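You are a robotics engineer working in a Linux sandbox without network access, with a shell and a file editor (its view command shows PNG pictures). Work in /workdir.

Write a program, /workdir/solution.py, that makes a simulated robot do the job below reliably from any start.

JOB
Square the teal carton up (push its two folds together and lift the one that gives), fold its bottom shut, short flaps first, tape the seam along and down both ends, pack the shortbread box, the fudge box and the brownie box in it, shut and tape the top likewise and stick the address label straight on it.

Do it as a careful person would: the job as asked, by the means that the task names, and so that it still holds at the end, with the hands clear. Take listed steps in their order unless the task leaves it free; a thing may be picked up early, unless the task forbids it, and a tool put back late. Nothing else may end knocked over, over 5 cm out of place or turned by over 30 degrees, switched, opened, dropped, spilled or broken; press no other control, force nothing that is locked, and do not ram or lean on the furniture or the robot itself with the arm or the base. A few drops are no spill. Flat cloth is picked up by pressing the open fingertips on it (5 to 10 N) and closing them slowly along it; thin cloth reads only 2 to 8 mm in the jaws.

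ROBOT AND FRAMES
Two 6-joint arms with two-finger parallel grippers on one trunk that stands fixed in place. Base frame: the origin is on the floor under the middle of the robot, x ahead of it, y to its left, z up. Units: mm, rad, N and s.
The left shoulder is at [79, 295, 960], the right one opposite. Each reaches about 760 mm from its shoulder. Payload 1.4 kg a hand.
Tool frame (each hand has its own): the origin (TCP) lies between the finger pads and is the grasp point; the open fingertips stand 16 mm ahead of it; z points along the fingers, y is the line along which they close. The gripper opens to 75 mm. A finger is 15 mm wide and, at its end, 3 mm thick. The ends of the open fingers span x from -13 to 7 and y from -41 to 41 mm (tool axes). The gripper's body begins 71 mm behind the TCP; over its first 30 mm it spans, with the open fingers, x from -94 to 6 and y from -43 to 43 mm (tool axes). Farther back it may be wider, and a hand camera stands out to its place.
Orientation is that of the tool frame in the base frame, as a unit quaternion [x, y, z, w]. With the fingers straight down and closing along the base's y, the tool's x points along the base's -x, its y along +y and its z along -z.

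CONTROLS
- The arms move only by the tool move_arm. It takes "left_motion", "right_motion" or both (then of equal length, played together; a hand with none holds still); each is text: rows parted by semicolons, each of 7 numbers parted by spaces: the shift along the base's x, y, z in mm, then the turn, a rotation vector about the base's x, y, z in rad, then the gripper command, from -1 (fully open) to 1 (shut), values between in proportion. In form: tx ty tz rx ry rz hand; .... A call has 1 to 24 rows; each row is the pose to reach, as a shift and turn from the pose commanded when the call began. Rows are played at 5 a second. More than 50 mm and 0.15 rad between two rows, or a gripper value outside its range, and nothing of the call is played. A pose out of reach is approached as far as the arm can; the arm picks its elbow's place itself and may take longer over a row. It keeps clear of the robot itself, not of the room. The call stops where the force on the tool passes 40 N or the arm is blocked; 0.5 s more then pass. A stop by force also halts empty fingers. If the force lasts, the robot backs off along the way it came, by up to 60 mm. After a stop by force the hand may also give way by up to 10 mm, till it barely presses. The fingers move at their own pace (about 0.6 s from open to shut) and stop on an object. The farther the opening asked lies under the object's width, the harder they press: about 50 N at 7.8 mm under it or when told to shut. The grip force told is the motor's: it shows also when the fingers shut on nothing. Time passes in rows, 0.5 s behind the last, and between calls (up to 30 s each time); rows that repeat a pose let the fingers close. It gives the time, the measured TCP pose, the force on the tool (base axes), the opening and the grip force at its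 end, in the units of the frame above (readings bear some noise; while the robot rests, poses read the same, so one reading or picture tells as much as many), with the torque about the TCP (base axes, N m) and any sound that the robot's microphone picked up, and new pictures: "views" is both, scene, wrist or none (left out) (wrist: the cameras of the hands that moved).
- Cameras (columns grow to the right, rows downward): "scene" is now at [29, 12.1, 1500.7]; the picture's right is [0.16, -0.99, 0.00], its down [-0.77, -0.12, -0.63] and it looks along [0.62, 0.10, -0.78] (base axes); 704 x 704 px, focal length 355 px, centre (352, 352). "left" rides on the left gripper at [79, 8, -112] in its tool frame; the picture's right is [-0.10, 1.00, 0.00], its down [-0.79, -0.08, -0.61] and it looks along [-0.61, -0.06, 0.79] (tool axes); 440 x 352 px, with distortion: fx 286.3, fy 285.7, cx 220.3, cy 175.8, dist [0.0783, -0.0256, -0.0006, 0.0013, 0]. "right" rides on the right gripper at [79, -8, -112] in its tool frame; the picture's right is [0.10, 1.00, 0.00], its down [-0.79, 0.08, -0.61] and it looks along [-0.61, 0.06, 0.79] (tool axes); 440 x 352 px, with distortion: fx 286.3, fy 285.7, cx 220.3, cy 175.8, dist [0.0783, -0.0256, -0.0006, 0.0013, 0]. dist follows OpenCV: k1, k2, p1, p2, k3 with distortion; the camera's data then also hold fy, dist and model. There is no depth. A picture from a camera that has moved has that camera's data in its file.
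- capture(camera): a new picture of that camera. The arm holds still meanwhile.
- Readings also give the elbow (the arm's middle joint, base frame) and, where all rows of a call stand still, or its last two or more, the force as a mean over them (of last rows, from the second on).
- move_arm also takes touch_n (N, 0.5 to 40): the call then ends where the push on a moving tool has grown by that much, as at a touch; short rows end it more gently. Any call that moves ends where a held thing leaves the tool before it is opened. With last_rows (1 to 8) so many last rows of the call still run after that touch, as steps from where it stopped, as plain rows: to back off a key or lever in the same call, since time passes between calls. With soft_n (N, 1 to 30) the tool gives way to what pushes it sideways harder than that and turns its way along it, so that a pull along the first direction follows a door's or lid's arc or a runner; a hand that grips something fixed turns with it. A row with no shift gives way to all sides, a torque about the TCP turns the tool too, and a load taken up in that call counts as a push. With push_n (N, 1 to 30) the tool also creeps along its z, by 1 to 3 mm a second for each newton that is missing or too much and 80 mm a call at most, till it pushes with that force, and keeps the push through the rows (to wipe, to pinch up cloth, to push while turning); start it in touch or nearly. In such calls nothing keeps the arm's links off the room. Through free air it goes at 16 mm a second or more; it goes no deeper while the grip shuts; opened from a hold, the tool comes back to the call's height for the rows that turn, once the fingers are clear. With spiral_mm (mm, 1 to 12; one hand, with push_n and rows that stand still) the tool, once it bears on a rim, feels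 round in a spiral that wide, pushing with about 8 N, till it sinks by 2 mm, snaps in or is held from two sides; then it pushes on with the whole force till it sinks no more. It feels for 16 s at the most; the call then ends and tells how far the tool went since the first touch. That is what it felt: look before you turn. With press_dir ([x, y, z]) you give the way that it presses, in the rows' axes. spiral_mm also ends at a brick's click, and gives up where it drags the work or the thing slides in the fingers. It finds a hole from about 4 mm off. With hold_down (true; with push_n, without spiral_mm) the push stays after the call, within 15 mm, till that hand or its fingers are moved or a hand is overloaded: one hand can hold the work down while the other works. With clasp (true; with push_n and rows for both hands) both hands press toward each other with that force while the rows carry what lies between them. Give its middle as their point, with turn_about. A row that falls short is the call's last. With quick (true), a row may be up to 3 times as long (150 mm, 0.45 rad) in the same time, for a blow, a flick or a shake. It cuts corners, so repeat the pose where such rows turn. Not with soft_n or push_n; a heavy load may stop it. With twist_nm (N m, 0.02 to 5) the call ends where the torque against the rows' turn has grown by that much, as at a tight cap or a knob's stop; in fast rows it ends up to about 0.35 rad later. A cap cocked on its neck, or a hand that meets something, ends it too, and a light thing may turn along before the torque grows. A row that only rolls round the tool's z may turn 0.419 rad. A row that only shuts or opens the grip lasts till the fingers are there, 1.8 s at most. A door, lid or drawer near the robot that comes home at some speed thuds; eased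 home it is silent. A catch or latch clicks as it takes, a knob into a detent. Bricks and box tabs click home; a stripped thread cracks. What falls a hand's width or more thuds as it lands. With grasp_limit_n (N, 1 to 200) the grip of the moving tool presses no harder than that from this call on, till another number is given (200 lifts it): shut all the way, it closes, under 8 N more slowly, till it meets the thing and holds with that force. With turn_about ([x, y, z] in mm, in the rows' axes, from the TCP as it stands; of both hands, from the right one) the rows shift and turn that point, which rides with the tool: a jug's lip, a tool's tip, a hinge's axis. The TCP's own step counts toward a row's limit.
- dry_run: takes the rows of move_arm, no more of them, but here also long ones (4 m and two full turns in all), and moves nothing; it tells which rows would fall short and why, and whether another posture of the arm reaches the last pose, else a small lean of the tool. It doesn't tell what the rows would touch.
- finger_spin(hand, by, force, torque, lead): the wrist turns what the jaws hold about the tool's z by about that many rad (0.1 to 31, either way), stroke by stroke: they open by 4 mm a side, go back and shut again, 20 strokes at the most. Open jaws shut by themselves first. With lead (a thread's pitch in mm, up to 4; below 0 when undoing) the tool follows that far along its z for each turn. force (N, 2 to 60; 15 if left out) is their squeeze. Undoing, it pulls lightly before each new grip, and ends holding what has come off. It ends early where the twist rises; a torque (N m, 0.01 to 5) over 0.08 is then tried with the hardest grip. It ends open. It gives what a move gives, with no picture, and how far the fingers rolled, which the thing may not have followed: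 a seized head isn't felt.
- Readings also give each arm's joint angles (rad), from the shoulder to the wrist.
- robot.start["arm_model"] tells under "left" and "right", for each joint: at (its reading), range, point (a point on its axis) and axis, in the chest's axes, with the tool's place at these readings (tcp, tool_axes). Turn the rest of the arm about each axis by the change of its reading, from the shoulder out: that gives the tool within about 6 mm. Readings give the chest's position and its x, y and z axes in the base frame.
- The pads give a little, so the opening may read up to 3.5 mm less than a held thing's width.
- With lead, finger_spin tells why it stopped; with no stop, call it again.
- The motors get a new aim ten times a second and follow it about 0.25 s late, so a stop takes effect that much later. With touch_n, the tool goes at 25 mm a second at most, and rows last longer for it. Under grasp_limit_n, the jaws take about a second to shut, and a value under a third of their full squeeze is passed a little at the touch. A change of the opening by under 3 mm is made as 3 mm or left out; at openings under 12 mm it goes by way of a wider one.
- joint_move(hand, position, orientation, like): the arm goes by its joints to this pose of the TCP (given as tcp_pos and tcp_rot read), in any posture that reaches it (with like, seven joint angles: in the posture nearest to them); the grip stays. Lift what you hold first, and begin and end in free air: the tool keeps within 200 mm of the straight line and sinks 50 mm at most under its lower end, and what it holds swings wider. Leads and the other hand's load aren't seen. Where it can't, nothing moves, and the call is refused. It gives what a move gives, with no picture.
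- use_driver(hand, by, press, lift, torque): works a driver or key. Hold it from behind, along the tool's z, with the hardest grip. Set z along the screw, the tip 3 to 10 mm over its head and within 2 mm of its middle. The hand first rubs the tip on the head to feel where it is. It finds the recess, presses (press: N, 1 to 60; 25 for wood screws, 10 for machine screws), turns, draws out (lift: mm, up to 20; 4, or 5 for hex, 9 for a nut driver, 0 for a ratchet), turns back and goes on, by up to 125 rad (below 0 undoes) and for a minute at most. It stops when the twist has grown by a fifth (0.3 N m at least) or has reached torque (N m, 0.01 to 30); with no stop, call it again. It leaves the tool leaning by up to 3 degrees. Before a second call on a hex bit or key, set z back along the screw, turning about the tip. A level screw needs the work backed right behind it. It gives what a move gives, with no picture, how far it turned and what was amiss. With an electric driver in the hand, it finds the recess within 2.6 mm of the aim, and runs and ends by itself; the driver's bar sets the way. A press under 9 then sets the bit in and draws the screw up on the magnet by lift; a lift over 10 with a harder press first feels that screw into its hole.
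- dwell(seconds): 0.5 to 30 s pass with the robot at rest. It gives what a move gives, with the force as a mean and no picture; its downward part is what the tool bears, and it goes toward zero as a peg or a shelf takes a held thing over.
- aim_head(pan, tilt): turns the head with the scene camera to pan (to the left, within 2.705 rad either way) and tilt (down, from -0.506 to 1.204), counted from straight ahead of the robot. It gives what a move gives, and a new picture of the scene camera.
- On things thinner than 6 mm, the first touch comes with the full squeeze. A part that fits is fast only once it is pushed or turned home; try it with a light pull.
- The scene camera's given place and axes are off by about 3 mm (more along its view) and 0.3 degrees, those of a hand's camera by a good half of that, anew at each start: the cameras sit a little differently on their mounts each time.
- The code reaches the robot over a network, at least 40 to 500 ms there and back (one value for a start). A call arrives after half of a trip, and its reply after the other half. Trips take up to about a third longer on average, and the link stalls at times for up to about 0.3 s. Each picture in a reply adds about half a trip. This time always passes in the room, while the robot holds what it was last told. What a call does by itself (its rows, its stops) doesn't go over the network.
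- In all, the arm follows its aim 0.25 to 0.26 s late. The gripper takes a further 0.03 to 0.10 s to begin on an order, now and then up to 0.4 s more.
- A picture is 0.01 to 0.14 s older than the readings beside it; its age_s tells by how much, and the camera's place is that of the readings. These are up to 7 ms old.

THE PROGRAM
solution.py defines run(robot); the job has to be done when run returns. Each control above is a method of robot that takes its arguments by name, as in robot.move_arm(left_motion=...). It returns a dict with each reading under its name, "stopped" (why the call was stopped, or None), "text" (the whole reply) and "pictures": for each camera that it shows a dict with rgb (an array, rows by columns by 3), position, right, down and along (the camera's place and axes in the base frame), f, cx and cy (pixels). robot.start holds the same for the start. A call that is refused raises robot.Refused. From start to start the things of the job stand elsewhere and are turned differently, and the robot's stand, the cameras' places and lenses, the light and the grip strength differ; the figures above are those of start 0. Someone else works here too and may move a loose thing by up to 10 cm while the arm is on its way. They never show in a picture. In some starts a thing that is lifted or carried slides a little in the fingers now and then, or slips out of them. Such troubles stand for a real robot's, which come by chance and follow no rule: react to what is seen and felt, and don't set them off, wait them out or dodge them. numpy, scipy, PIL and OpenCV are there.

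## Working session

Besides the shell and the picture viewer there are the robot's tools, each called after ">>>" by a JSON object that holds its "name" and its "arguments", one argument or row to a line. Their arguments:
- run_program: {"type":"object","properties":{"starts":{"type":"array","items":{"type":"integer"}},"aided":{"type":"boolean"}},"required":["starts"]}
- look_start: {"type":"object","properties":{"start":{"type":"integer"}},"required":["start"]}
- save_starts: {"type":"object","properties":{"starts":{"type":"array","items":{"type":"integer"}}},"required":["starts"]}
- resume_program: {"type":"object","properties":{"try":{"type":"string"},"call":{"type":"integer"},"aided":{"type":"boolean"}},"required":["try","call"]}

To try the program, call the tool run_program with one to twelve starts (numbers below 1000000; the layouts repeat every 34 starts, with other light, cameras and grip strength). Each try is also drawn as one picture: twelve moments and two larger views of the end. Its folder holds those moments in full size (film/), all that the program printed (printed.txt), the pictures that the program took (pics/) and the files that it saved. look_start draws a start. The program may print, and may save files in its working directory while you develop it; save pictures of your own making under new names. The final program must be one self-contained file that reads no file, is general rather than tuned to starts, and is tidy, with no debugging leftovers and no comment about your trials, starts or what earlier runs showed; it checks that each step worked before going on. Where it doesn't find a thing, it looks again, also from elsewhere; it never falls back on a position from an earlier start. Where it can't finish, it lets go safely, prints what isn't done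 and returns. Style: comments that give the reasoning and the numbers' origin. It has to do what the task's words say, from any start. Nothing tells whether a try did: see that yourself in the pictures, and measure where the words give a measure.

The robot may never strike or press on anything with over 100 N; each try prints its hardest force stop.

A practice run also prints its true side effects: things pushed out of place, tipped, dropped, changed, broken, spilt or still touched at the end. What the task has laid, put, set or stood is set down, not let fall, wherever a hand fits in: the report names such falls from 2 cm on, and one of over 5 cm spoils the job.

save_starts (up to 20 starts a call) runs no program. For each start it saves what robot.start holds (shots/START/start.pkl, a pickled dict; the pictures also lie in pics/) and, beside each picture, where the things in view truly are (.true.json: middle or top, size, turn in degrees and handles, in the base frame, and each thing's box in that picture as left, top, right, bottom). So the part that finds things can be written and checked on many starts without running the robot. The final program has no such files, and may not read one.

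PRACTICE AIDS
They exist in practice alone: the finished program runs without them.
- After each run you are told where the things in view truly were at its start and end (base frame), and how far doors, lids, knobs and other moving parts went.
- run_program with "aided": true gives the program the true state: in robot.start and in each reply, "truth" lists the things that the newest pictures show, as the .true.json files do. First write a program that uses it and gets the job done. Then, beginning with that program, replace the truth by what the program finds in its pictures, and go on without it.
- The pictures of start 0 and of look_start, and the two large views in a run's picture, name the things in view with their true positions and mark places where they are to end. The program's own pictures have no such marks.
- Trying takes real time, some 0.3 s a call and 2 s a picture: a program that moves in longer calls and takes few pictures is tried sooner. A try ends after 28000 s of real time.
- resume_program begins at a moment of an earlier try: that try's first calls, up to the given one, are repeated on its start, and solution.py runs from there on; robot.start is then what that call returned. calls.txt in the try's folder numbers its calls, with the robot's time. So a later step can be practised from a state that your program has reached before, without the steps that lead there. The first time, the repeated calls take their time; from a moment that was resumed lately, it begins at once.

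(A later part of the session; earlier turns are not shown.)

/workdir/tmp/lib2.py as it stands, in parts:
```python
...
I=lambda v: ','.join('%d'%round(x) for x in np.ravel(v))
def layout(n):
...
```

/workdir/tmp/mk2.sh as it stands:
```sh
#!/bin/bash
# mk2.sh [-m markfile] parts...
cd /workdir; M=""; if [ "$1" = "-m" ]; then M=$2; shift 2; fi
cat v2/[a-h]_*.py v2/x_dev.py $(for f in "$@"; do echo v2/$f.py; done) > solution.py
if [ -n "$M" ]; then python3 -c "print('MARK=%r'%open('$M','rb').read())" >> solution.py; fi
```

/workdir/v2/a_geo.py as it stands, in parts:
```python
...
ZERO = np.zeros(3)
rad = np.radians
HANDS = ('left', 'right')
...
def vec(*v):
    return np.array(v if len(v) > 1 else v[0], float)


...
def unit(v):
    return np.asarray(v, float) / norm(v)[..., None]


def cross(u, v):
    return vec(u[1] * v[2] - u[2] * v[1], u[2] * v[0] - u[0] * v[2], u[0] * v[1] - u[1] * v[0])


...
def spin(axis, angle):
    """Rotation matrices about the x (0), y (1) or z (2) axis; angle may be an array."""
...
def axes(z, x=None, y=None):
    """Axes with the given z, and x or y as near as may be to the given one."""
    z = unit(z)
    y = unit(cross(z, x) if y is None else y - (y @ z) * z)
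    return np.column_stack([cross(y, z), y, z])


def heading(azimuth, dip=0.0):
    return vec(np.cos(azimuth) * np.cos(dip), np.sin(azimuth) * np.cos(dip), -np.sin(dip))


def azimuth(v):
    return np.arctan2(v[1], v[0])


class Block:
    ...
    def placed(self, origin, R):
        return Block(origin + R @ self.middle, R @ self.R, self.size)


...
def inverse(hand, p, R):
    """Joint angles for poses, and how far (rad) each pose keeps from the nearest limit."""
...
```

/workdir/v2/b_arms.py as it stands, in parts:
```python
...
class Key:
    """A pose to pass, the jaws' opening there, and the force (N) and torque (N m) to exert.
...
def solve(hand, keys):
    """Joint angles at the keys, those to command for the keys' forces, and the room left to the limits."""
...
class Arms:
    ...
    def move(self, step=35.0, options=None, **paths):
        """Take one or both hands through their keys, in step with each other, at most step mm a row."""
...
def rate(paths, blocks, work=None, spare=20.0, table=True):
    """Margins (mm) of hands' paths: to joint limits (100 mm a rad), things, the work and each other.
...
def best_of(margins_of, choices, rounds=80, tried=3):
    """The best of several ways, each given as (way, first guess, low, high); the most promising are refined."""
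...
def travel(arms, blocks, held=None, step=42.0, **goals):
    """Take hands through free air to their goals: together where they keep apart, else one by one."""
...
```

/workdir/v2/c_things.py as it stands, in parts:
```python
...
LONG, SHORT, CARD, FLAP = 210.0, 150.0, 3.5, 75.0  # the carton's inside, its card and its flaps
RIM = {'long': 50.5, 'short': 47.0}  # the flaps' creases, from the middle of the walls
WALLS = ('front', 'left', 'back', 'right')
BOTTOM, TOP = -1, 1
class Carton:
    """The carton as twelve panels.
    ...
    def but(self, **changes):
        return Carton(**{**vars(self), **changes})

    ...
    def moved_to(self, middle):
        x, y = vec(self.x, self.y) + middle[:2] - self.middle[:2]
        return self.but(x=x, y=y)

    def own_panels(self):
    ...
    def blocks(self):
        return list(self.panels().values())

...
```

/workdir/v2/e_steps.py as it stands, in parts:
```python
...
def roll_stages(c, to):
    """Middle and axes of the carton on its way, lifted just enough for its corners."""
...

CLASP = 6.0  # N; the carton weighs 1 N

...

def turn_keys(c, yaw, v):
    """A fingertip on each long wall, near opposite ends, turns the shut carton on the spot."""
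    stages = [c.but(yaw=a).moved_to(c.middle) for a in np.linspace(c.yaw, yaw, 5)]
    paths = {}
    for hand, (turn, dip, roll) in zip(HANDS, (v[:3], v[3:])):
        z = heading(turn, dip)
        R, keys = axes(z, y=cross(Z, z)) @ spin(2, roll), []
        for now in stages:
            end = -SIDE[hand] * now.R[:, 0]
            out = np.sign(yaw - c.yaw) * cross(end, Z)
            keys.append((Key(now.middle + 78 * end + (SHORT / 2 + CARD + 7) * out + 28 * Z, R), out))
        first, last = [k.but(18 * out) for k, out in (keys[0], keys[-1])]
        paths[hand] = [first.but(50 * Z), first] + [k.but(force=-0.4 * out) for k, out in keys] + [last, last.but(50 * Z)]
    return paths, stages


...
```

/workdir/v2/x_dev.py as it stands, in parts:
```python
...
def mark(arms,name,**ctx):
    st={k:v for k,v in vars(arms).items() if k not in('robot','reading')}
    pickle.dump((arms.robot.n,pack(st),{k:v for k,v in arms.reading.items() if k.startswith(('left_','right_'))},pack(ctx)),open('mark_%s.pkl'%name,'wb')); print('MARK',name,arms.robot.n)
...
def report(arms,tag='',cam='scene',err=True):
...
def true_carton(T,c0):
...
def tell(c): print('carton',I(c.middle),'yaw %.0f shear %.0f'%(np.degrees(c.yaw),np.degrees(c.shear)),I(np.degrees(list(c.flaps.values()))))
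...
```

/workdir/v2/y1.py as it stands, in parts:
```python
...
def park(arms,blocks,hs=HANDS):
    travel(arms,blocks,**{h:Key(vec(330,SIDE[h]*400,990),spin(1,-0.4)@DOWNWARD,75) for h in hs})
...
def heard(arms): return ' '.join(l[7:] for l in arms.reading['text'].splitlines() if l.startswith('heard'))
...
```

View /workdir/tmp/s.png

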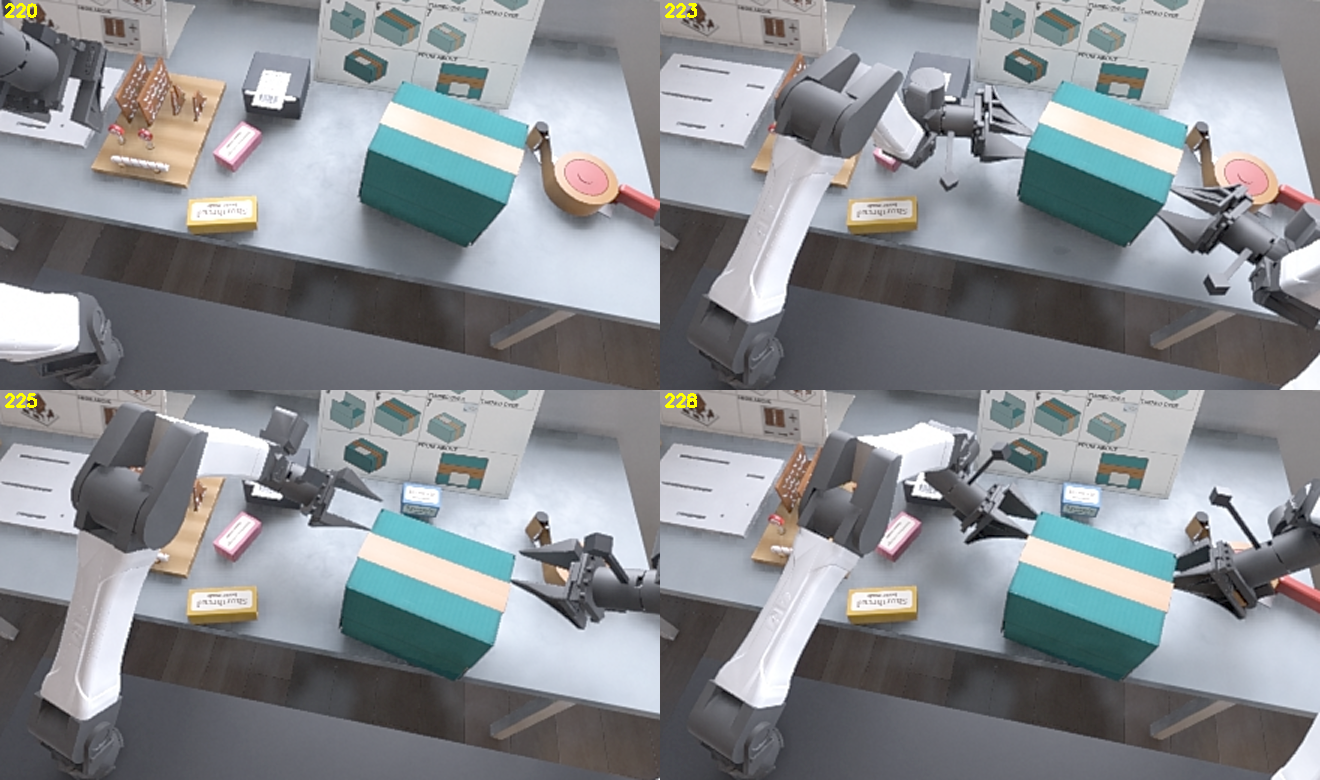

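```bash
cd /workdir && cat v2/b_arms.py v2/c_things.py
```

```text
# ------------------------------------------------------------------ motion
# The joints are springs with dry friction. Both were measured from the readings:
# a row is commanded beyond its aim by the friction's lag and by the deflection
# that makes the wanted force, so forces need no sensor.

STIFFNESS = vec(80, 80, 80, 10, 10, 10)  # N m / rad
LAG = vec(4.5, 13, 10, 11, 9, 8) / 1000  # rad


class Key:
    """A pose to pass, the jaws' opening there, and the force (N) and torque (N m) to exert.

    weight (N) is what the hand carries besides, at centre in the tool's axes.
    """

    weight, centre = 0.0, ZERO

    def __init__(self, p, R, width=0.0, force=ZERO, torque=ZERO, weight=0.0, centre=ZERO):
        self.p, self.R, self.width = vec(p), R, float(width)
        self.force, self.torque, self.weight, self.centre = vec(force), vec(torque), weight, centre

    def load(self):
        lift = self.weight * Z
        return np.concatenate([self.force + lift, self.torque + cross(self.R @ self.centre, lift) / 1000])

    def but(self, shift=ZERO, **changes):
        return Key(**{**vars(self), 'p': self.p + shift, **changes})

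    def towards(self, other, part):
        mix = {k: v + (getattr(other, k) - v) * part for k, v in vars(self).items() if k != 'R'}
        return Key(R=from_vector(to_vector(other.R @ self.R.T) * part) @ self.R, **mix)


def solve(hand, keys):
    """Joint angles at the keys, those to command for the keys' forces, and the room left to the limits."""
    q, room = inverse(hand, vec([k.p for k in keys]), vec([k.R for k in keys]))
    load = vec([k.load() for k in keys])
    if not load.any():
        return q, q, room
    aim = q + (jacobian(hand, q) @ load[..., None])[..., 0] / STIFFNESS
    # The elbow must not be commanded through the stretched posture, at 0.24 rad.
    limit = np.minimum(np.minimum(aim - RANGE[:, 0], RANGE[:, 1] - aim).min(-1), aim[:, 2] - 0.35)
    return q, aim, np.minimum(room, limit)


class Arms:
    """Both arms, moved in true poses: the readings are corrected by the joints' zero errors."""

    def __init__(self, robot):
        self.robot = robot
        self.reading = dict(robot.start)
        self.zero = {h: np.zeros(6) for h in HANDS}
        self.bias = {h: np.zeros(6) for h in HANDS}
        self.commanded, self.goal, self.drift = {}, {}, {}
        for hand in HANDS:
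            self.restart(hand, self.opening(hand))

    def restart(self, hand, width):
        """Take the measured pose as the commanded one, as the robot does after a stop."""
        R = Rotation.from_quat(self.reading[hand + '_tcp_rot']).as_matrix()
        self.commanded[hand] = vec(self.reading[hand + '_tcp_pos']), R
        self.goal[hand] = Key(*self.pose(hand), width)
        self.drift[hand] = np.zeros(6)

    def note(self, reply):
        self.reading.update(reply)
        return reply

    def read_joints(self, hand):
        j, s = self.reading[hand + '_joint angles'], SIDE[hand]
        return vec(-s * j[0], j[1], j[3], j[4], s * (j[5] - np.pi / 2), -s * j[6])

    def joints(self, hand):
        return self.read_joints(hand) + self.zero[hand]

    def pose(self, hand):
        return forward(hand, self.joints(hand))

    def opening(self, hand):
        return self.reading[hand + '_grip_width']

    def push(self, hand):
        """The force at the fingertips, from how far the joints are sprung; the wrist's tell it best."""
        q, aim, _ = solve(hand, [self.goal[hand]])
        torque = STIFFNESS * (aim[0] - self.joints(hand))
        doubt = STIFFNESS * LAG
        return np.linalg.lstsq(jacobian(hand, q[0])[:, :3] / doubt[:, None], torque / doubt, rcond=None)[0]

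    def wait(self, seconds):
        self.note(self.robot.dwell(seconds=seconds))

    def rows(self, hand, keys):
        """TCP poses to command for the keys, and which way each joint's friction then acts."""
        q, aim, room = solve(hand, [self.goal[hand]] + keys)
        if room[1:].min() < min(room[0], 0) - 0.02:
            raise Trouble('a pose is out of the %s arm\'s reach' % hand)
        drift = [self.drift[hand]]
        for change in np.diff(q, axis=0):
            drift.append(np.clip(drift[-1] + change / 0.003, -1, 1))
        aim = aim[1:] - self.zero[hand] + self.bias[hand] + vec(drift[1:]) * LAG
        p, R = forward(hand, np.clip(aim, RANGE[:, 0] + 0.01, RANGE[:, 1] - 0.01))
        return p - AHEAD * R[..., 2], R, drift[1:]

    def move(self, step=35.0, options=None, **paths):
        """Take one or both hands through their keys, in step with each other, at most step mm a row."""
        paths = {h: [p] if isinstance(p, Key) else list(p) for h, p in paths.items()}
        count = max(map(len, paths.values()))
        paths = {h: [self.goal[h]] + p + p[-1:] * (count - len(p)) for h, p in paths.items()}
        pieces = np.ones(count)
        for keys in paths.values():
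            for i, (a, b) in enumerate(zip(keys, keys[1:])):
                pieces[i] = max(pieces[i], norm(b.p - a.p) / step, norm(to_vector(b.R @ a.R.T)) * 300 / step,
                                norm(b.force - a.force) / 2.5, abs(b.width - a.width) / 20)
        paths = {h: [a.towards(b, (j + 1) / n) for a, b, n in zip(keys, keys[1:], np.ceil(pieces - 1e-6))
                     for j in range(int(n))] for h, keys in paths.items()}
        rows = {h: list(zip(*self.rows(h, keys), keys)) for h, keys in paths.items()}
        self.keep_within_limits(rows)
        for first in range(0, len(next(iter(rows.values()))), 24):
            self.play({h: r[first:first + 24] for h, r in rows.items()}, options or {})

    def keep_within_limits(self, rows):
        """Halve the rows that would pass move_arm's 50 mm or 0.15 rad."""
        i = 0
        while i < len(next(iter(rows.values()))):
            before = {h: r[i - 1][:2] if i else self.commanded[h] for h, r in rows.items()}
            steps = {h: (r[i][0] - before[h][0], to_vector(r[i][1] @ before[h][1].T)) for h, r in rows.items()}
            if all(norm(shift) < 49 and norm(turn) < 0.148 for shift, turn in steps.values()):
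                i += 1
                continue
            for h, (shift, turn) in steps.items():
                rows[h].insert(i, (before[h][0] + shift / 2, from_vector(turn / 2) @ before[h][1]) + rows[h][i][2:])

    def play(self, rows, options):
        motion = {}
        for hand, part in rows.items():
            p0, R0 = self.commanded[hand]
            lines = [(*(p - p0), *to_vector(R @ R0.T), np.clip(1 - k.width / 37.5, -1, 1)) for p, R, _, k in part]
            motion[hand + '_motion'] = ';'.join(' '.join('%.4f' % v for v in line) for line in lines)
        reply = self.note(self.robot.move_arm(**motion, **options))
        why = reply['stopped'] or ' '.join(line for line in reply['text'].splitlines() if 'out of reach' in line)
        for hand, part in rows.items():
            p, R, self.drift[hand], self.goal[hand] = part[-1]
            self.commanded[hand] = p, R
            if why:
                self.restart(hand, part[-1][3].width)
        if why:
            raise Trouble(why)

    def jaws(self, hand, width, **options):
        """Open or shut one hand where it is, and give the fingers time to arrive."""
        self.move(options=options, **{hand: [self.goal[hand].but(width=width)] * 3})

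    def settle(self, *hands):
        """In free air, take out what the joints still miss of their goal."""
        for hand in hands:
            miss = solve(hand, [self.goal[hand]])[0][0] - self.joints(hand)
            self.bias[hand] = np.clip(self.bias[hand] + 0.7 * miss, -0.03, 0.03)


# ---------------------------------------------------------------- planning

# The robot's column, plate and shoulders, as large as dry_run shows it to take them, less 8 mm.
BODY = [Block((0, 0, 1200), np.eye(3), (110, 110, 700)), Block((0, 0, 849), np.eye(3), (340, 960, 30))] + [
    Block(shoulder(hand), np.eye(3), (120, 110, 200)) for hand in HANDS]


def clearance(balls, blocks, spare=0.0):
    """Least gap between the arm and the blocks, sparing the first mm of the fingers."""
    keep = BEHIND >= spare
    return min([(b.distance(balls[..., keep, :]) - RADII[keep]).min() for b in blocks], default=99.0)


def rate(paths, blocks, work=None, spare=20.0, table=True):
    """Margins (mm) of hands' paths: to joint limits (100 mm a rad), things, the work and each other.

    work(i) gives the blocks that are being handled, as they stand at key i.
    """
    margins, aimed = [], []
    for hand, keys in paths.items():
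        q, aim, room = solve(hand, keys)
        width = vec([k.width for k in keys])
        balls = arm_balls(hand, q, width)
        margins += [100 * room.min(), clearance(balls, blocks + BODY)]
        if table:
            margins.append((balls[..., 2] - RADII - TABLE)[:, BEHIND >= spare].min() + 10)
        if work:
            margins.append(min(clearance(b, work(i), spare) for i, b in enumerate(balls)) + 10)
        # The robot keeps its arms apart by their commanded poses, not by the true ones.
        aimed.append((balls, balls if aim is q else arm_balls(hand, aim, width)))
        # It takes an arm for blocked that stays some 120 mm behind its command.
        margins.append(125 - norm(aimed[-1][1] - balls)[:, 0].max())
    if len(aimed) == 2:
        margins.append(min(arm_gap(a, b) for a, b in zip(*aimed)) - 15)
    return vec(margins)


def merit(margins):
    """A soft minimum, so that every narrow margin counts and none beyond some 40 mm does."""
    return -8 * np.logaddexp.reduce(-np.append(margins, 45) / 8)


def best(margins_of, first, low, high, rounds=250):
    """The numbers within bounds that give the widest margins, by a random climb from a first guess."""
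    rng = np.random.default_rng(0)
    low, high = vec(low), vec(high)
    x = np.clip(vec(first), low, high)
    top = merit(margins_of(x))
    for i in range(rounds):
        if top > 33:
            break
        width = (high - low) * 0.35 * 0.15 ** (i / rounds) * (rng.random(len(x)) < max(0.4, 1.5 / len(x)))
        trial = np.clip(x + width * rng.standard_normal(len(x)), low, high)
        value = merit(margins_of(trial)) if width.any() else top
        if value > top:
            x, top = trial, value
    return x, margins_of(x)


def best_of(margins_of, choices, rounds=80, tried=3):
    """The best of several ways, each given as (way, first guess, low, high); the most promising are refined."""
    choices = sorted(choices, key=lambda choice: -merit(margins_of(choice[0], vec(choice[1]))))
    found = []
    for way, *bounds in choices[:tried]:
        found.append((way, *best(lambda v: margins_of(way, v), *bounds, rounds)))
        if merit(found[-1][2]) > 25:
            break
    return max(found, key=lambda plan: merit(plan[2]))


def route(hand, start, goal, blocks, held=None, other=None):
    """Joint angles along a clear way from one key to another, or None.

    held are balls (tool axes: x, y, z, radius) of what the hand carries, other the balls of the other arm.
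    """
    (q0, q1), _, _ = solve(hand, [start, goal])
    radii = RADII if held is None else np.r_[RADII, held[:, 3]]

    def gaps(q):
        balls = arm_balls(hand, q, np.full(len(q), max(start.width, goal.width)))
        if held is not None:
            p, R = forward(hand, q)
            balls = np.concatenate([balls, p[:, None] + held[:, :3] @ R.transpose(0, 2, 1)], 1)
        d = [balls[..., 2] - TABLE] + [b.distance(balls) for b in blocks + BODY]
        if other is not None:
            d.append((cdist(balls.reshape(-1, 3), other) - RADII).min(1).reshape(len(q), -1) - 15)
        return (np.min(d, 0) - radii).min(1), balls

    def through(vias):
        stops = [q0] + vias + [q1]
        counts = [2 + int(abs((b - a) * (550, 550, 400, 300, 250, 200)).max() / 25) for a, b in zip(stops, stops[1:])]
        q = np.vstack([q0] + [np.linspace(a, b, n)[1:] for a, b, n in zip(stops, stops[1:], counts)])
        gap, balls = gaps(q)
        gone = np.r_[0, np.cumsum(norm(np.diff(balls, axis=0)).max(1))]
        # Near its two ends the way may be as narrow as they are.
        needed = np.minimum(30, np.minimum(gap[0] + 0.15 * gone, gap[-1] + 0.15 * (gone[-1] - gone)) - 3)
        return (gap - needed).min(), q, gone

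    def near(key, shift):
        q, room = inverse(hand, key.p + shift, key.R)
        return [q] if room > 0.03 else []

    rng = np.random.default_rng(1)
    tries = [[]] + [near(start, h * Z) + near(goal, h * Z) for h in (60, 130)]
    tries += [near(start, -h * start.R[:, 2]) + near(goal, -h * goal.R[:, 2]) for h in (50, 100)]
    found = None
    for i in range(160):
        if i < len(tries):
            vias = tries[i]
        else:
            ends = [near(k, rng.normal(0, 35, 3) + rng.uniform(0, 90) * Z - rng.uniform(0, 70) * k.R[:, 2]) for k in (start, goal)]
            middle = (q0 + q1) / 2 + rng.normal(0, 0.25, 6) - rng.uniform(0, 0.6) * vec(0, 1, 0, 0, 0, 0)
            middle = np.clip(middle, RANGE[:, 0] + 0.1, RANGE[:, 1] - 0.1)
            middle[2] = max(middle[2], 0.6)
            vias = ends[0] + [middle] * (rng.random() < 0.6) + ends[1]
        way = through(vias)
        if found is None or way[0] > found[0]:
            found = way
        if found[0] >= 0:
            break
    return found[1:] if found[0] > -12 else None


def travel(arms, blocks, held=None, step=42.0, **goals):
    """Take hands through free air to their goals: together where they keep apart, else one by one."""
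    held = held or {}

    def balls(hand, key):
        return arm_balls(hand, solve(hand, [key])[0], vec([key.width]))[0]

    def keys(hand, way, count=None):
        q, gone = way
        count = count or 1 + int(gone[-1] / step)
        parts = np.arange(1, count + 1) / count
        p, R = forward(hand, np.column_stack([np.interp(parts * gone[-1], gone, j) for j in q.T]))
        return [arms.goal[hand].towards(goals[hand], f).but(p=a, R=b) for f, a, b in zip(parts, p, R)]

    if len(goals) == 2:
        ways = {h: route(h, arms.goal[h], goals[h], blocks, held.get(h)) for h in HANDS}
        if all(ways.values()) and not held:
            count = 1 + int(max(w[1][-1] for w in ways.values()) / step)
            paths = {h: keys(h, ways[h], count) for h in HANDS}
            gap = [arm_gap(*([balls(h, paths[h][i])] for h in HANDS)) for i in range(count)]
            if min(gap) > min(40, gap[0] - 3, gap[-1] - 3):
                return arms.move(step=49, **paths)
    for order in (list(goals), list(goals)[::-1])[:len(goals)]:
        now, ways = dict(arms.goal), {}
        for hand in order:
            other = HANDS[hand == 'left']
            ways[hand] = route(hand, now[hand], goals[hand], blocks, held.get(hand), balls(other, now[other]))
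            now[hand] = goals[hand]
        if all(ways.values()) and (len(goals) == 1 or arm_gap([balls(order[0], goals[order[0]])], [balls(order[1], arms.goal[order[1]])]) > 15):
            for hand in order:
                arms.move(step=49, **{hand: keys(hand, ways[hand])})
            return None
    raise Trouble('no clear way for the arm')


# ------------------------------------------------------------------ things

LONG, SHORT, CARD, FLAP = 210.0, 150.0, 3.5, 75.0  # the carton's inside, its card and its flaps
RIM = {'long': 50.5, 'short': 47.0}  # the flaps' creases, from the middle of the walls
WALLS = ('front', 'left', 'back', 'right')
BOTTOM, TOP = -1, 1


class Carton:
    """The carton as twelve panels.

    Its own axes are x along the front wall, y toward its top and z toward the back wall; the origin
    is the middle of the front wall's inner face. shear is the angle between front and left wall (near
    zero when flat), flaps[end, wall] how far a flap is folded in. It rests on the table after so many
    quarter turns about x: lying, bottom up, lying on its back wall, upright.
    """

    def __init__(self, x, y, yaw, turns=0, shear=rad(2), flaps=None):
        self.x, self.y, self.yaw, self.turns, self.shear = x, y, yaw, turns, shear
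        self.flaps = dict(flaps or {(end, wall): 0.0 for end in (BOTTOM, TOP) for wall in WALLS})

    def but(self, **changes):
        return Carton(**{**vars(self), **changes})

    @property
    def R(self):
        return spin(2, self.yaw) @ spin(0, -self.turns * np.pi / 2)

    @property
    def origin(self):
        height = (CARD, RIM['long'] + FLAP, CARD + SHORT * np.sin(self.shear), RIM['long'] + CARD / 2)[self.turns]
        return vec(self.x, self.y, TABLE + height)

    @property
    def rise(self):
        """From the front wall to the back wall, in the carton's own axes."""
        return SHORT * vec(np.cos(self.shear), 0, np.sin(self.shear))

    @property
    def middle(self):
        return self.at(*self.rise / 2)

    def at(self, *local):
        return self.origin + self.R @ vec(local)

    def moved_to(self, middle):
        x, y = vec(self.x, self.y) + middle[:2] - self.middle[:2]
        return self.but(x=x, y=y)

    def own_panels(self):
        up = self.rise / SHORT
        side = cross(up, Y)
        walls = {'front': (ZERO, -Z), 'back': (self.rise, Z),
                 'left': (self.rise / 2 - LONG / 2 * X, side), 'right': (self.rise / 2 + LONG / 2 * X, -side)}
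        panels = {}
        for wall, (inner, out) in walls.items():
            width, rim = (LONG, RIM['long']) if wall in ('front', 'back') else (SHORT, RIM['short'])
            middle = inner + out * CARD / 2
            panels[wall] = Block(middle, axes(out, y=Y), (width, 2 * rim, CARD))
            for end in (BOTTOM, TOP):
                c, s = np.cos(self.flaps[end, wall]), np.sin(self.flaps[end, wall])
                along = end * c * Y - s * out
                R = axes(c * out + end * s * Y, y=along)
                panels[end, wall] = Block(middle + end * rim * Y + along * FLAP / 2, R, (width - 4, FLAP, CARD))
        return panels

    def panels(self):
        origin, R = self.origin, self.R
        return {name: b.placed(origin, R) for name, b in self.own_panels().items()}

    def blocks(self):
        return list(self.panels().values())

    def body(self):
        """The walls and what they enclose, as one block."""
        return Block(self.middle, self.R, (LONG + 2 * CARD, 2 * RIM['long'] + CARD, SHORT + 2 * CARD))
```

```bash
cd /workdir && cat v2/a_geo.py; cat tmp/lib2.py
```

```text
"""Make up, pack, tape and label the teal carton with two arms.

Units are mm, rad, N and s in the robot's base frame. A hand's pose is the
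point midway between its fingertips together with its tool axes.
"""
import time

import cv2
import numpy as np
from scipy.optimize import least_squares
from scipy.spatial.distance import cdist
from scipy.spatial.transform import Rotation

X, Y, Z = np.eye(3)
ZERO = np.zeros(3)
rad = np.radians
HANDS = ('left', 'right')
SIDE = {'left': 1, 'right': -1}
TABLE = 740.0  # height of the table top


class Trouble(Exception):
    """A step did not come out as it should."""


# ---------------------------------------------------------------- geometry

def vec(*v):
    return np.array(v if len(v) > 1 else v[0], float)


def norm(v):
    return np.linalg.norm(v, axis=-1)


def unit(v):
    return np.asarray(v, float) / norm(v)[..., None]


def cross(u, v):
    return vec(u[1] * v[2] - u[2] * v[1], u[2] * v[0] - u[0] * v[2], u[0] * v[1] - u[1] * v[0])


def wrap(angle, period=2 * np.pi):
    return (angle + period / 2) % period - period / 2


def spin(axis, angle):
    """Rotation matrices about the x (0), y (1) or z (2) axis; angle may be an array."""
    R = np.zeros(np.shape(angle) + (3, 3))
    i, j = (axis + 1) % 3, (axis + 2) % 3
    R[..., axis, axis] = 1
    R[..., i, i] = R[..., j, j] = np.cos(angle)
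    R[..., j, i] = np.sin(angle)
    R[..., i, j] = -np.sin(angle)
    return R


def from_vector(v):
    return Rotation.from_rotvec(v).as_matrix()


def to_vector(R):
    return Rotation.from_matrix(R).as_rotvec()


def axes(z, x=None, y=None):
    """Axes with the given z, and x or y as near as may be to the given one."""
    z = unit(z)
    y = unit(cross(z, x) if y is None else y - (y @ z) * z)
    return np.column_stack([cross(y, z), y, z])


def heading(azimuth, dip=0.0):
    return vec(np.cos(azimuth) * np.cos(dip), np.sin(azimuth) * np.cos(dip), -np.sin(dip))


def azimuth(v):
    return np.arctan2(v[1], v[0])


class Block:
    """A box in space: middle, axes (columns) and full size."""

    def __init__(self, middle, R, size):
        self.middle, self.R, self.size = vec(middle), R, vec(size)

    def distance(self, points):
        d = abs((points - self.middle) @ self.R) - self.size / 2
        return norm(np.maximum(d, 0)) + np.minimum(d.max(-1), 0)

    def at(self, *local):
        return self.middle + self.R @ vec(local)

    def corners(self):
        signs = vec([[i, j, k] for i in (-1, 1) for j in (-1, 1) for k in (-1, 1)])
        return self.middle + (signs * self.size / 2) @ self.R.T

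    def placed(self, origin, R):
        return Block(origin + R @ self.middle, R @ self.R, self.size)


# -------------------------------------------------------------- kinematics
# Link lengths and ranges are those of robot.start["arm_model"]. The six angles
# used here are shoulder yaw, shoulder pitch, elbow, wrist pitch, wrist yaw, roll.

RANGE = vec([[-2.58, 3.01], [-1.535, 2.059], [0.035, 3.054], [-1.535, 1.535], [-1.535, 1.535], [-2.059, 2.059]])
UPPER, FORE = 264.0, np.hypot(245, 60)
TOOL = vec([[0, 0, 1], [0, 1, 0], [-1, 0, 0]])  # tool axes in the last link's
TIP = vec(44, 0, 182.3)  # fingertips from the wrist, in tool axes
AHEAD = 16.0  # fingertips ahead of the TCP


def shoulder(hand):
    return vec(60, 300 * SIDE[hand], 960)


def links(hand, q):
    """Origin and axes of the upper arm, forearm, pitch link and tool for joint angles q."""
    q = np.asarray(q)
    R = spin(2, q[..., 0])
    top = shoulder(hand) + 20 * R[..., 0]
    R1 = R @ spin(1, q[..., 1])
    elbow = top + UPPER * R1[..., 2]
    R2 = R1 @ spin(1, q[..., 2] - np.pi / 2)
    pitch = elbow + R2 @ vec(245, 0, 60)
    R3 = R2 @ spin(1, q[..., 3])
    wrist = pitch + 74 * R3[..., 0]
    T = R3 @ spin(2, q[..., 4]) @ spin(0, q[..., 5]) @ TOOL
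    return (top, R1), (elbow, R2), (pitch, R3), (wrist + T @ TIP, T)


def forward(hand, q):
    return links(hand, q)[3]


def inverse(hand, p, R):
    """Joint angles for poses, and how far (rad) each pose keeps from the nearest limit."""
    w = p - R @ TIP - shoulder(hand)
    yaw = np.arctan2(w[..., 1], w[..., 0])
    M = spin(2, -yaw) @ R
    wrist_yaw = np.arcsin(np.clip(M[..., 1, 2], -1, 1))
    pitch = np.arctan2(-M[..., 2, 2], M[..., 0, 2])
    out = np.hypot(w[..., 0], w[..., 1]) - 20 - 74 * np.cos(pitch)
    up = w[..., 2] + 74 * np.sin(pitch)
    d = np.maximum(np.hypot(out, up), 1)
    lift = np.arctan2(out, up) - np.arccos(np.clip((UPPER ** 2 + d * d - FORE ** 2) / (2 * UPPER * d), -1, 1))
    slope = np.arctan2(UPPER * np.cos(lift) - up, out - UPPER * np.sin(lift)) + np.arctan2(60, 245)
    M = spin(2, -wrist_yaw) @ spin(1, -pitch) @ M
    roll = np.arctan2(M[..., 2, 1], M[..., 1, 1])
    q = np.stack([yaw, lift, wrap(slope - lift) + np.pi / 2, wrap(pitch - slope), wrist_yaw, roll], -1)
    room = np.minimum(q - RANGE[:, 0], RANGE[:, 1] - q).min(-1)
    return q, np.minimum(room, (UPPER + FORE - 2 - d) / 60)


def jacobian(hand, q):
    """Fingertip motion (m, rad) for each radian of each joint."""
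    (top, R1), (elbow, _), (pitch, R3), (tip, T) = links(hand, q)
    wrist = tip - T @ TIP
    axis = np.stack([Z + 0 * tip] + [R1[..., 1]] * 3 + [R3[..., 2], T[..., 2]], -2)
    through = np.stack([shoulder(hand) + 0 * tip, top, elbow, pitch, wrist, wrist], -2)
    return np.concatenate([np.cross(axis, (tip[..., None, :] - through) / 1000), axis], -1)


def hand_shape():
    """Balls that cover the shut hand (tool axes, from the fingertips): x, y, z, radius, jaw."""
    balls = []
    # The finger is a wedge: upright on the camera's side, sloping on the other, thickening upward.
    for back, x0 in ((0, -8), (10, -15), (22, -25), (38, -40), (58, -62), (70, -92)):
        for x in np.linspace(x0, 6, 2 + int((6 - x0) / 25)):
            balls += [(x, s * (3 + back * 0.29), -back, 0, s) for s in (-1, 1)]
    balls += [(x, y, -86, 12, 0) for x in np.linspace(-87, -3, 6) for y in (-34, -12, 12, 34) if x in (-87, -3) or abs(y) > 30]
    balls += [(-44, 0, z, 32, 0) for z in (-120, -150, -182)]
    balls += [(x, 0, -132, 8, 0) for x in (0, 20, 40, 60)] + [(85, y, -134, 17, 0) for y in (-8, 8)]  # camera
    return vec(balls)


HAND_BALLS = hand_shape()
FORE_BALLS = vec([[245, 0, 60, 50], [185, 0, 60, 42], [125, 0, 55, 42], [65, 0, 40, 48], [0, 0, 10, 58]])
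PITCH_BALLS = vec([[81, 0, 72, 33], [51, 0, 70, 32], [74, 0, 45, 32], [66, 0, 2, 33], [24, 0, 30, 33]])
RADII = np.r_[HAND_BALLS[:, 3], FORE_BALLS[:, 3], PITCH_BALLS[:, 3]]
# How far each ball lies from the fingertips: the first centimetres are meant to touch the work.
BEHIND = np.r_[-HAND_BALLS[:, 2], np.full(10, 200.0)]


def arm_balls(hand, q, width):
    """Centres of the balls that cover hand, wrist and forearm, for rows of joint angles."""
    _, (elbow, R2), (pitch, R3), (tip, T) = links(hand, q)
    local = HAND_BALLS[:, :3] + np.multiply.outer(np.multiply.outer(width / 2, HAND_BALLS[:, 4]), Y)
    parts = (tip, T, local), (elbow, R2, FORE_BALLS[:, :3]), (pitch, R3, PITCH_BALLS[:, :3])
    return np.concatenate([p[:, None] + b @ R.transpose(0, 2, 1) for p, R, b in parts], 1)


def arm_gap(left, right):
    return min((cdist(a, b) - RADII - RADII[:, None]).min() for a, b in zip(left, right))
import pickle,numpy as np,glob,time
np.set_printoptions(precision=2,suppress=True,linewidth=170)
exec(''.join(open(f).read() for f in sorted(glob.glob('/workdir/v2/[a-h]_*.py'))))
LAY=pickle.load(open('/workdir/tmp/layouts.pkl','rb'))
I=lambda v: ','.join('%d'%round(x) for x in np.ravel(v))
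def layout(n):
    T=LAY[n]; t=T.get('teal carton')
    if t: c=np.array(t['centre'][:2]); yaw=t['yaw']
    else:
        k=[k for k in T if k.startswith('teal carton') and 'axis' in T[k] and 'flap' in k and ('front' in k or 'back' in k or 'left' in k)]
        t=T[k[0]]; ax=np.array(t['axis'][:2]); ax=ax if ax[1]<0 else -ax; yaw=np.degrees(np.arctan2(ax[1],ax[0])); a=ax/np.linalg.norm(ax); U=np.array([-a[1],a[0]])
        c=np.array(t['centre'][:2])-a*{'front':0,'back':150,'left':-30}[k[0].split()[2]]-U*(1 if 'top' in k[0] else -1)*(85 if 'left' in k[0] else 89)
    C=Carton(*c,rad(yaw)); B={}
    for k in('shortbread box','fudge box','brownie box'): t=T[k]; B[k]=Block(t['centre'],spin(2,rad(t['yaw'])),t['size'])
    t=T['address label']; R=spin(2,rad(t['yaw'])); B['feeder']=Block(vec(*t['centre'][:2],777)+R@vec(0,38,0),R,(120,118,75))
    g=T.get('red tape gun',{'centre':list(C.at(373,29,0)[:2])+[769],'yaw':yaw+95}); R=spin(2,rad(g['yaw'])); c=vec(g['centre'])
    B['roll']=Block(c+R@vec(28,12,0),R,(110,110,58)); B['handle']=Block(c+R@vec(-94,-17,0),R,(120,22,32)); B['nose']=Block(c+R@vec(110,-30,0),R,(90,60,58))
    B['leaflet']=Block((max(C.x+314,B['brownie box'].middle[0]+110),C.y-25,873),np.eye(3),(60,400,266))
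    return C,B
```

```bash
cd /workdir && python3 - <<'E'
import re
s=open('v2/e_steps.py').read()
a=s.index('CLASP = 6.0'); b=s.index('def turn_keys')
new='''CLASP = 10.0  # N; the carton weighs 1 N


def roll_keys(c, stages, v):
    """The carton is held between its short walls as in a lathe: the open left hand turns it, the right fingertip is the pivot."""
    start, lean0, lean1, turn, dip, roll = v[:6]
    own = spin(0, c.turns * np.pi / 2)
    tail = own @ vec(0, -np.cos(start), np.sin(start))
    paths = {h: [] for h in HANDS}
    for part, middle, R in stages:
        inward, lean = R[:, 0], lean0 + (lean1 - lean0) * part
        spot = middle + R @ own @ vec(0, v[6], v[7])
        T = axes(inward * np.cos(lean) - R @ tail * np.sin(lean), x=R @ tail)
        paths['left'].append(Key(spot - (LONG / 2 + CARD) * inward - 6 * T[:, 0] * np.sin(lean), T, SPREAD, CLASP * inward))
        z = heading(azimuth(-inward) + turn, dip)
        T = axes(z, y=cross(Z, z)) @ spin(2, roll)
        paths['right'].append(Key(spot + (LONG / 2 + CARD) * inward + T @ (np.clip(inward @ T * 3, -1, 1) * (7, 3, 0)), T, 0, -CLASP * inward))
    for hand, keys in paths.items():
        ends = [[k.but(-gap * unit(k.force), force=ZERO) for gap in (22, 0)] for k in (keys[0], keys[-1])]
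        paths[hand] = ends[0] + keys + ends[1][::-1]
    return paths


SPREAD = 60.0


def plan_roll(c, to, things, rounds=250):
    stages = roll_stages(c, to)
    own = [b.placed(-c.rise / 2, np.eye(3)) for name, b in c.own_panels().items() if 'left' in name or 'right' in name]
    some = [0, 2, 5, 7, 8, 11]
    work = [[b.placed(*stages[min(max(i - 2, 0), 7)][1:]) for b in own] for i in some]

    def margins(_, v):
        keys = {h: [k[i] for i in some] for h, k in roll_keys(c, stages, v).items()}
        tips = keys['left'][1].p + np.outer([1, -1], keys['left'][1].R[:, 1]) * SPREAD / 2
        inside = ((RIM['short'], SHORT / 2) - abs((tips - c.middle) @ c.R)[:, 1:]).min()
        return np.r_[rate(keys, things, work.__getitem__, 30), inside]
    firsts = [[rad(45), 0.6, 0.6, turn, dip, roll, 0, 0] for turn, dip in ((-0.9, 0.9), (-0.5, 1.2)) for roll in (-1, 0, 1)]
    _, v, margin = best_of(margins, [(None, first, [0, 0, 0, -1.7, 0.5, -1.8, -20, -20], [1.5, 0.8, 0.8, 0.3, 1.35, 1.8, 20, 20]) for first in firsts], rounds)
    return roll_keys(c, stages, v), margin, v


'''
open('v2/e_steps.py','w').write(s[:a]+new+s[b:])
E
cat > tmp/t1.py <<'E'
exec(open('/workdir/tmp/lib2.py').read())
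C,B=layout(24); th=list(B.values())
for x,y,yaw in ((480,-135,-52),(480,-135,-60),(520,-150,-55),(450,-200,-58)):
  for turns in (1,2):
    c=Carton(0,0,rad(yaw),turns,rad(90)); c=c.but(flaps={**c.flaps,**{(BOTTOM,w):rad(90) for w in WALLS}}).moved_to(vec(x,y,0)); to=c.but(turns=turns+1).moved_to(c.middle)
    t=time.time(); K,m,v=plan_roll(c,to,th); print(x,y,yaw,turns,I(m),'|',I(np.degrees(v[:6])),I(v[6:]),'%.1fs'%(time.time()-t))
E
python3 tmp/t1.py
```

```text
480 -135 -52 1 -76,2,-7,46,104,39,15,74,22,68,137,22 | 74,12,3,-55,30,58 20,-15 2.8s
480 -135 -52 2 -76,3,-31,46,99,53,13,53,5,57,125,1 | 74,14,0,-64,35,43 17,-19 2.8s
480 -135 -60 1 -74,9,4,46,102,62,27,86,17,61,131,19 | 77,14,0,-69,37,76 13,-20 2.9s
480 -135 -60 2 -74,-6,-22,46,100,97,20,72,5,53,104,5 | 77,14,0,-92,53,87 13,-20 2.8s
520 -150 -55 1 -75,27,4,44,91,88,37,81,-1,48,103,19 | 77,21,0,-93,38,23 13,-20 2.9s
520 -150 -55 2 -75,11,-26,46,96,44,27,73,-2,49,113,3 | 76,15,0,-70,54,29 15,-12 2.8s
450 -200 -58 1 -77,8,-1,46,100,49,13,84,14,65,135,20 | 75,14,15,-58,45,79 20,-18 2.9s
450 -200 -58 2 -77,16,-26,46,98,63,0,36,-2,53,121,0 | 75,14,15,-90,29,44 18,-20 2.8s
```

```bash
cd /workdir && cat > tmp/t1.py <<'E'
exec(open('/workdir/tmp/lib2.py').read())
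for x,y,yaw in ((480,-135,-52),(520,-150,-55)):
  c=Carton(0,0,rad(yaw),1,rad(90)).moved_to(vec(x,y,0)); ax=c.R[:,0]
  for h in (60,90,130,160):
    p=vec(x,y,740+h)-108*ax
    print(x,h,[ (d,I(np.degrees(inverse('left',p,axes(heading(rad(yaw),rad(d)),x=Z))[0]))) for d in (0,20,35,50)])
  st=roll_stages(c,c.but(turns=2).moved_to(c.middle)); K=roll_keys(c,st,[rad(45),0.6,0.6,-0.9,0.9,0,0,0]); print(np.degrees(solve('left',K['left'])[0]).round())
E
python3 tmp/t1.py
```

```text
480 60 [(0, '-41,80,122,-112,-11,180'), (20, '-40,58,136,-83,-11,-176'), (35, '-41,42,136,-53,-9,-174'), (50, '-42,33,128,-21,-7,-172')]
480 90 [(0, '-41,73,127,-110,-11,180'), (20, '-40,50,139,-79,-11,-176'), (35, '-41,35,137,-47,-9,-174'), (50, '-42,28,127,-14,-7,-172')]
480 130 [(0, '-41,63,133,-107,-11,180'), (20, '-40,40,141,-71,-11,-176'), (35, '-41,26,137,-37,-9,-174'), (50, '-42,21,125,-5,-7,-172')]
480 160 [(0, '-41,56,137,-103,-11,180'), (20, '-40,32,142,-64,-11,-176'), (35, '-41,19,136,-30,-9,-174'), (50, '-42,16,122,2,-7,-172')]
[[ -48.   32.  146.  -63.   20. -139.]
 [ -49.   33.  141.  -59.   21. -139.]
 [ -49.   33.  141.  -59.   21. -139.]
 [ -49.   30.  141.  -56.   21. -139.]
 [ -46.   21.  139.  -40.   10. -154.]
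 [ -42.   19.  137.  -32.   -3. -167.]
 [ -39.   21.  137.  -33.  -16. -180.]
 [ -36.   29.  136.  -40.  -29.  167.]
 [ -33.   41.  135.  -55.  -40.  151.]
 [ -33.   45.  134.  -58.  -40.  151.]
 [ -33.   45.  134.  -58.  -40.  151.]
 [ -32.   44.  139.  -61.  -41.  152.]]
520 60 [(0, '-36,80,112,-102,-19,180'), (20, '-36,59,125,-73,-18,-173'), (35, '-36,46,124,-44,-15,-169'), (50, '-37,39,116,-13,-11,-166')]
520 90 [(0, '-36,73,117,-100,-19,180'), (20, '-36,52,128,-69,-18,-173'), (35, '-36,40,125,-38,-15,-169'), (50, '-37,34,115,-8,-11,-166')]
520 130 [(0, '-36,64,123,-97,-19,180'), (20, '-36,43,130,-62,-18,-173'), (35, '-36,32,125,-30,-15,-169'), (50, '-37,28,113,0,-11,-166')]
520 160 [(0, '-36,57,126,-93,-19,180'), (20, '-36,36,131,-56,-18,-173'), (35, '-36,26,124,-24,-15,-169'), (50, '-37,25,110,6,-11,-166')]
[[ -42.   35.  137.  -58.   12. -135.]
 [ -43.   37.  131.  -55.   13. -135.]
 [ -43.   37.  131.  -55.   13. -135.]
 [ -43.   34.  132.  -52.   13. -135.]
 [ -40.   27.  129.  -36.    2. -150.]
 [ -38.   26.  126.  -27.   -9. -163.]
 [ -35.   28.  124.  -26.  -22. -175.]
 [ -32.   35.  123.  -30.  -34.  171.]
 [ -30.   45.  121.  -42.  -46.  156.]
 [ -30.   48.  121.  -44.  -46.  156.]
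 [ -30.   48.  121.  -44.  -46.  156.]
 [ -28.   47.  126.  -47.  -47.  157.]]
```

```bash
cd /workdir && python3 - <<'E'
s=open('v2/e_steps.py').read()
s=s.replace("[[rad(45), 0.6, 0.6, turn","[[rad(-135), -0.5, -0.5, turn").replace("[0, 0, 0, -1.7, 0.5, -1.8, -20, -20], [1.5, 0.8, 0.8, 0.3","[-3.1, -0.65, -0.65, -1.7, 0.5, -1.8, -20, -20], [-1.6, 0, 0, 0.3")
s=s.replace("- 6 * T[:, 0] * np.sin(lean), T, SPREAD","+ 7 * T[:, 0], T, SPREAD")
open('v2/e_steps.py','w').write(s)
E
cat > tmp/t1.py <<'E'
exec(open('/workdir/tmp/lib2.py').read())
C,B=layout(24); th=list(B.values())
for x,y,yaw in ((480,-135,-52),(480,-135,-60),(520,-150,-55),(450,-200,-58)):
  for turns in (1,2):
    c=Carton(0,0,rad(yaw),turns,rad(90)); c=c.but(flaps={**c.flaps,**{(BOTTOM,w):rad(90) for w in WALLS}}).moved_to(vec(x,y,0)); to=c.but(turns=turns+1).moved_to(c.middle)
    t=time.time(); K,m,v=plan_roll(c,to,th); print(x,y,yaw,turns,I(m),'|',I(np.degrees(v[:6])),I(v[6:]),'%.1fs'%(time.time()-t))
E
python3 tmp/t1.py
```

```text
480 -135 -52 1 41,76,71,31,66,49,39,103,26,72,133,32 | -119,-22,-25,-58,36,103 -20,6 3.0s
480 -135 -52 2 49,44,33,26,54,50,26,78,20,64,111,22 | -124,-31,-31,-54,38,57 -3,-11 2.9s
480 -135 -60 1 45,51,66,33,68,38,44,109,27,74,133,33 | -118,-21,-21,-47,29,69 -18,6 3.0s
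480 -135 -60 2 36,32,33,25,58,38,32,83,22,65,110,24 | -135,-31,-28,-42,42,56 -6,-3 3.0s
520 -150 -55 1 56,74,68,30,63,52,43,101,24,68,129,31 | -115,-25,-26,-62,36,103 -19,9 2.9s
520 -150 -55 2 46,43,39,25,53,31,53,102,8,52,67,24 | -137,-32,-30,-90,75,90 -7,-13 3.0s
450 -200 -58 1 47,83,70,31,64,46,44,112,23,71,131,31 | -118,-24,-26,-60,42,103 -20,7 3.0s
450 -200 -58 2 55,37,38,26,55,38,23,83,20,65,117,25 | -138,-31,-31,-52,40,59 -6,18 3.0s
```

```bash
cd /workdir && cat >> v2/y2.py <<'E'
def roll(arms,c,to,things):
    K,m,v=plan_roll(c,to,things); print('roll',I(m),I(np.degrees(v[:6])),I(v[6:]))
    travel(arms,things+c.blocks(),**{h:k[0] for h,k in K.items()})
    arms.move(step=8,**{h:k[1:3] for h,k in K.items()}); report(arms,'clasp')
    for i in range(3,10): arms.move(step=15 if i<9 else 6,**{h:k[i] for h,k in K.items()}); print(heard(arms),end=''); report(arms,str(i))
    arms.move(step=8,**{h:k[10:] for h,k in K.items()})
    return to
E
cat > v2/r7.py <<'E'
def main(arms,ctx):
    things=ctx['things']; c=ctx['c']
    for i in (2,3):
        to=c.but(turns=i).moved_to(vec(480,-135,0)); roll(arms,c,to,things); park(arms,things+to.blocks()); c=true_carton(report(arms,'rolled'),to); tell(c)
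    mark(arms,'upright',c=c,things=things)
E
tmp/mk2.sh -m runs/061_start24/mark_taped.pkl y1 y2 r7 && python3 tmp/fake2.py 24 2>&1 | tail -3 | cut -c1-200
```

```text
MARK upright 217

sim 54 s, cpu 6 s
```

>>> {"name": "resume_program", "arguments": {
  "try": "061_start24",
  "call": 177,
  "aided": true
}}

```text
start 24: the program ran to its end; ended at 418 s after 19 calls; force stops 0; side effects: none; picture: runs/062_start24/film.png
truly, at the start (base frame, mm): teal carton middle [475.0, -55.0, 742.0], turned -90.0 degrees; shortbread box middle [335.0, 226.0, 759.0], turned 105.0 degrees; teal carton inside top [430.0, -55.0, 818.0], turned -90.0 degrees; fudge box middle [483.0, 241.0, 756.0], turned 157.0 degrees; brownie box middle [641.0, -105.0, 758.0], turned -86.0 degrees; address label middle [593.0, 195.0, 815.0], turned -90.0 degrees; teal carton back bottom flap middle [386.0, -205.0, 751.0], turned to 0.0 degrees (shut 90.0, open 0.0); teal carton front bottom flap middle [386.0, -55.0, 742.0], turned to 0.0 degrees (shut 90.0, open 0.0); teal carton left bottom flap middle [390.0, -25.0, 748.0], turned to 0.0 degrees (shut 90.0, open 0.0); teal carton back wall middle [475.0, -205.0, 751.0], turned to 178.0 degrees (shut 90.0, open 0.0); swirl lollipop middle [448.0, 408.0, 779.0], turned -90.0 degrees; peppermint stick middle [401.0, 408.0, 772.0], turned 0.0 degrees; teal carton left wall middle [475.0, -25.0, 748.0], turned to 2.0 degrees (shut 90.0, open 0.0); teal carton back top flap middle [564.0, -205.0, 751.0], turned to 0.0 degrees (shut 90.0, open 0.0); green-dotted tree biscuit middle [555.0, 386.0, 783.0], turned 0.0 degrees; label feeder middle [631.0, 195.0, 777.0], turned -90.0 degrees
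truly, at the end (base frame, mm): teal carton middle [494.0, -51.0, 866.0], turned 134.0 degrees; teal carton inside top [439.0, -104.0, 911.0], turned 134.0 degrees; brownie box middle [643.0, -105.0, 758.0], turned -89.0 degrees; teal carton front bottom flap middle [466.0, -77.0, 917.0], turned to 90.3 degrees (shut 90.0, open 0.0); teal carton right bottom flap middle [390.0, -55.0, 913.0], turned to 90.1 degrees (shut 90.0, open 0.0); teal carton left wall middle [513.0, -181.0, 866.0], turned to 89.7 degrees (shut 90.0, open 0.0); teal carton left top flap middle [513.0, -181.0, 782.0], turned to 0.0 degrees (shut 90.0, open 0.0); teal carton back bottom flap middle [411.0, -131.0, 917.0], turned to 90.3 degrees (shut 90.0, open 0.0); teal carton right wall middle [364.0, -28.0, 866.0], turned to 89.7 degrees (shut 90.0, open 0.0); teal carton left bottom flap middle [487.0, -153.0, 912.0], turned to 92.3 degrees (shut 90.0, open 0.0); teal carton back wall middle [383.0, -158.0, 866.0], turned to 90.3 degrees (shut 90.0, open 0.0); red tape gun middle [511.0, -436.0, 769.0], turned 64.0 degrees; carton leaflet middle [789.0, -80.0, 873.0], turned -90.0 degrees
truly, parts that move: teal carton back bottom flap turns from 90 (shut) to 0 (open) degrees: 0 at the start, 0 to 90.5 on the way, 90.3 at the end; teal carton front bottom flap turns from 90 (shut) to 0 (open) degrees: 0 at the start, 0 to 90.4 on the way, 90.3 at the end; teal carton left bottom flap turns from 90 (shut) to 0 (open) degrees: 0 at the start, 0 to 92.7 on the way, 92.3 at the end; teal carton back wall turns from 90 (shut) to 0 (open) degrees: 178 at the start, 90.3 to 178 on the way, 90.3 at the end; teal carton left wall turns from 90 (shut) to 0 (open) degrees: 2 at the start, 2 to 89.7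 on the way, 89.7 at the end; teal carton back top flap turns from 90 (shut) to 0 (open) degrees: 0 at the start, 0 to 1.4 on the way, 1.4 at the end; teal carton right bottom flap turns from 90 (shut) to 0 (open) degrees: 90.7 at the start, 90.1 to 92 on the way, 90.1 at the end; teal carton right wall turns from 90 (shut) to 0 (open) degrees: 89.7 at the start, 89.7 to 89.7 on the way, 89.7 at the end
roll 47,78,74,29,66,49,36,104,25,72,131,31 -121,-23,-28,-60,37,103 -20,6
clasp L e-1,-3,2 f6.0,-6.7,-0.2 R e-5,7,-1 f-6.3,5.6,0.7 # bbf=90 fbf=90 lbf=92 lw=89 rbf=90 | 533,-72,868 y130 t90
3 L e0,-3,3 f4.9,-6.0,0.1 R e-4,7,-2 f-6.6,5.6,0.7 # bbf=90 fbf=90 lbf=92 lw=89 rbf=90 | 533,-72,869 y131 t90
4 L e12,-23,45 f-0.4,0.4,1.6 R e-29,37,6 f-0.8,-1.0,1.7 # bbf=90 fbf=90 lbf=92 lw=89 rbf=90 | 490,-43,866 y138 t90
5 L e20,-20,49 f0.7,-0.7,-0.8 R e-34,37,5 f-0.3,-0.6,1.5 # bbf=90 fbf=90 lbf=92 lw=89 rbf=90 | 488,-42,866 y138 t90
6 L e26,-14,47 f0.2,-0.5,-0.5 R e-33,36,7 f0.4,0.1,1.1 # bbf=90 fbf=90 lbf=92 lw=89 rbf=90 | 488,-42,866 y138 t90
7 L e32,-14,53 f-0.2,0.2,-2.3 R e-36,36,6 f0.2,0.1,1.0 # bbf=90 fbf=90 lbf=92 lw=89 rbf=90 | 491,-45,866 y137 t90
8 L e49,-12,100 f-1.7,-1.1,-9.7 R e-32,35,4 f-1.8,0.3,0.6 # bbf=90 fbf=90 lbf=92 lw=89 rbf=90 | 500,-54,866 y134 t90
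9 L e51,-14,112 f-2.2,-0.7,-11.2 R e-32,35,4 f-1.8,0.3,0.6 # bbf=90 fbf=90 lbf=92 lw=89 rbf=90 | 500,-55,866 y134 t90
TROUBLE stopped in row 7 (left hand): the arm was blocked (hand on something outside); the commanded pose is now the measured one [1177, 1401, 1396, 316, 344]
```

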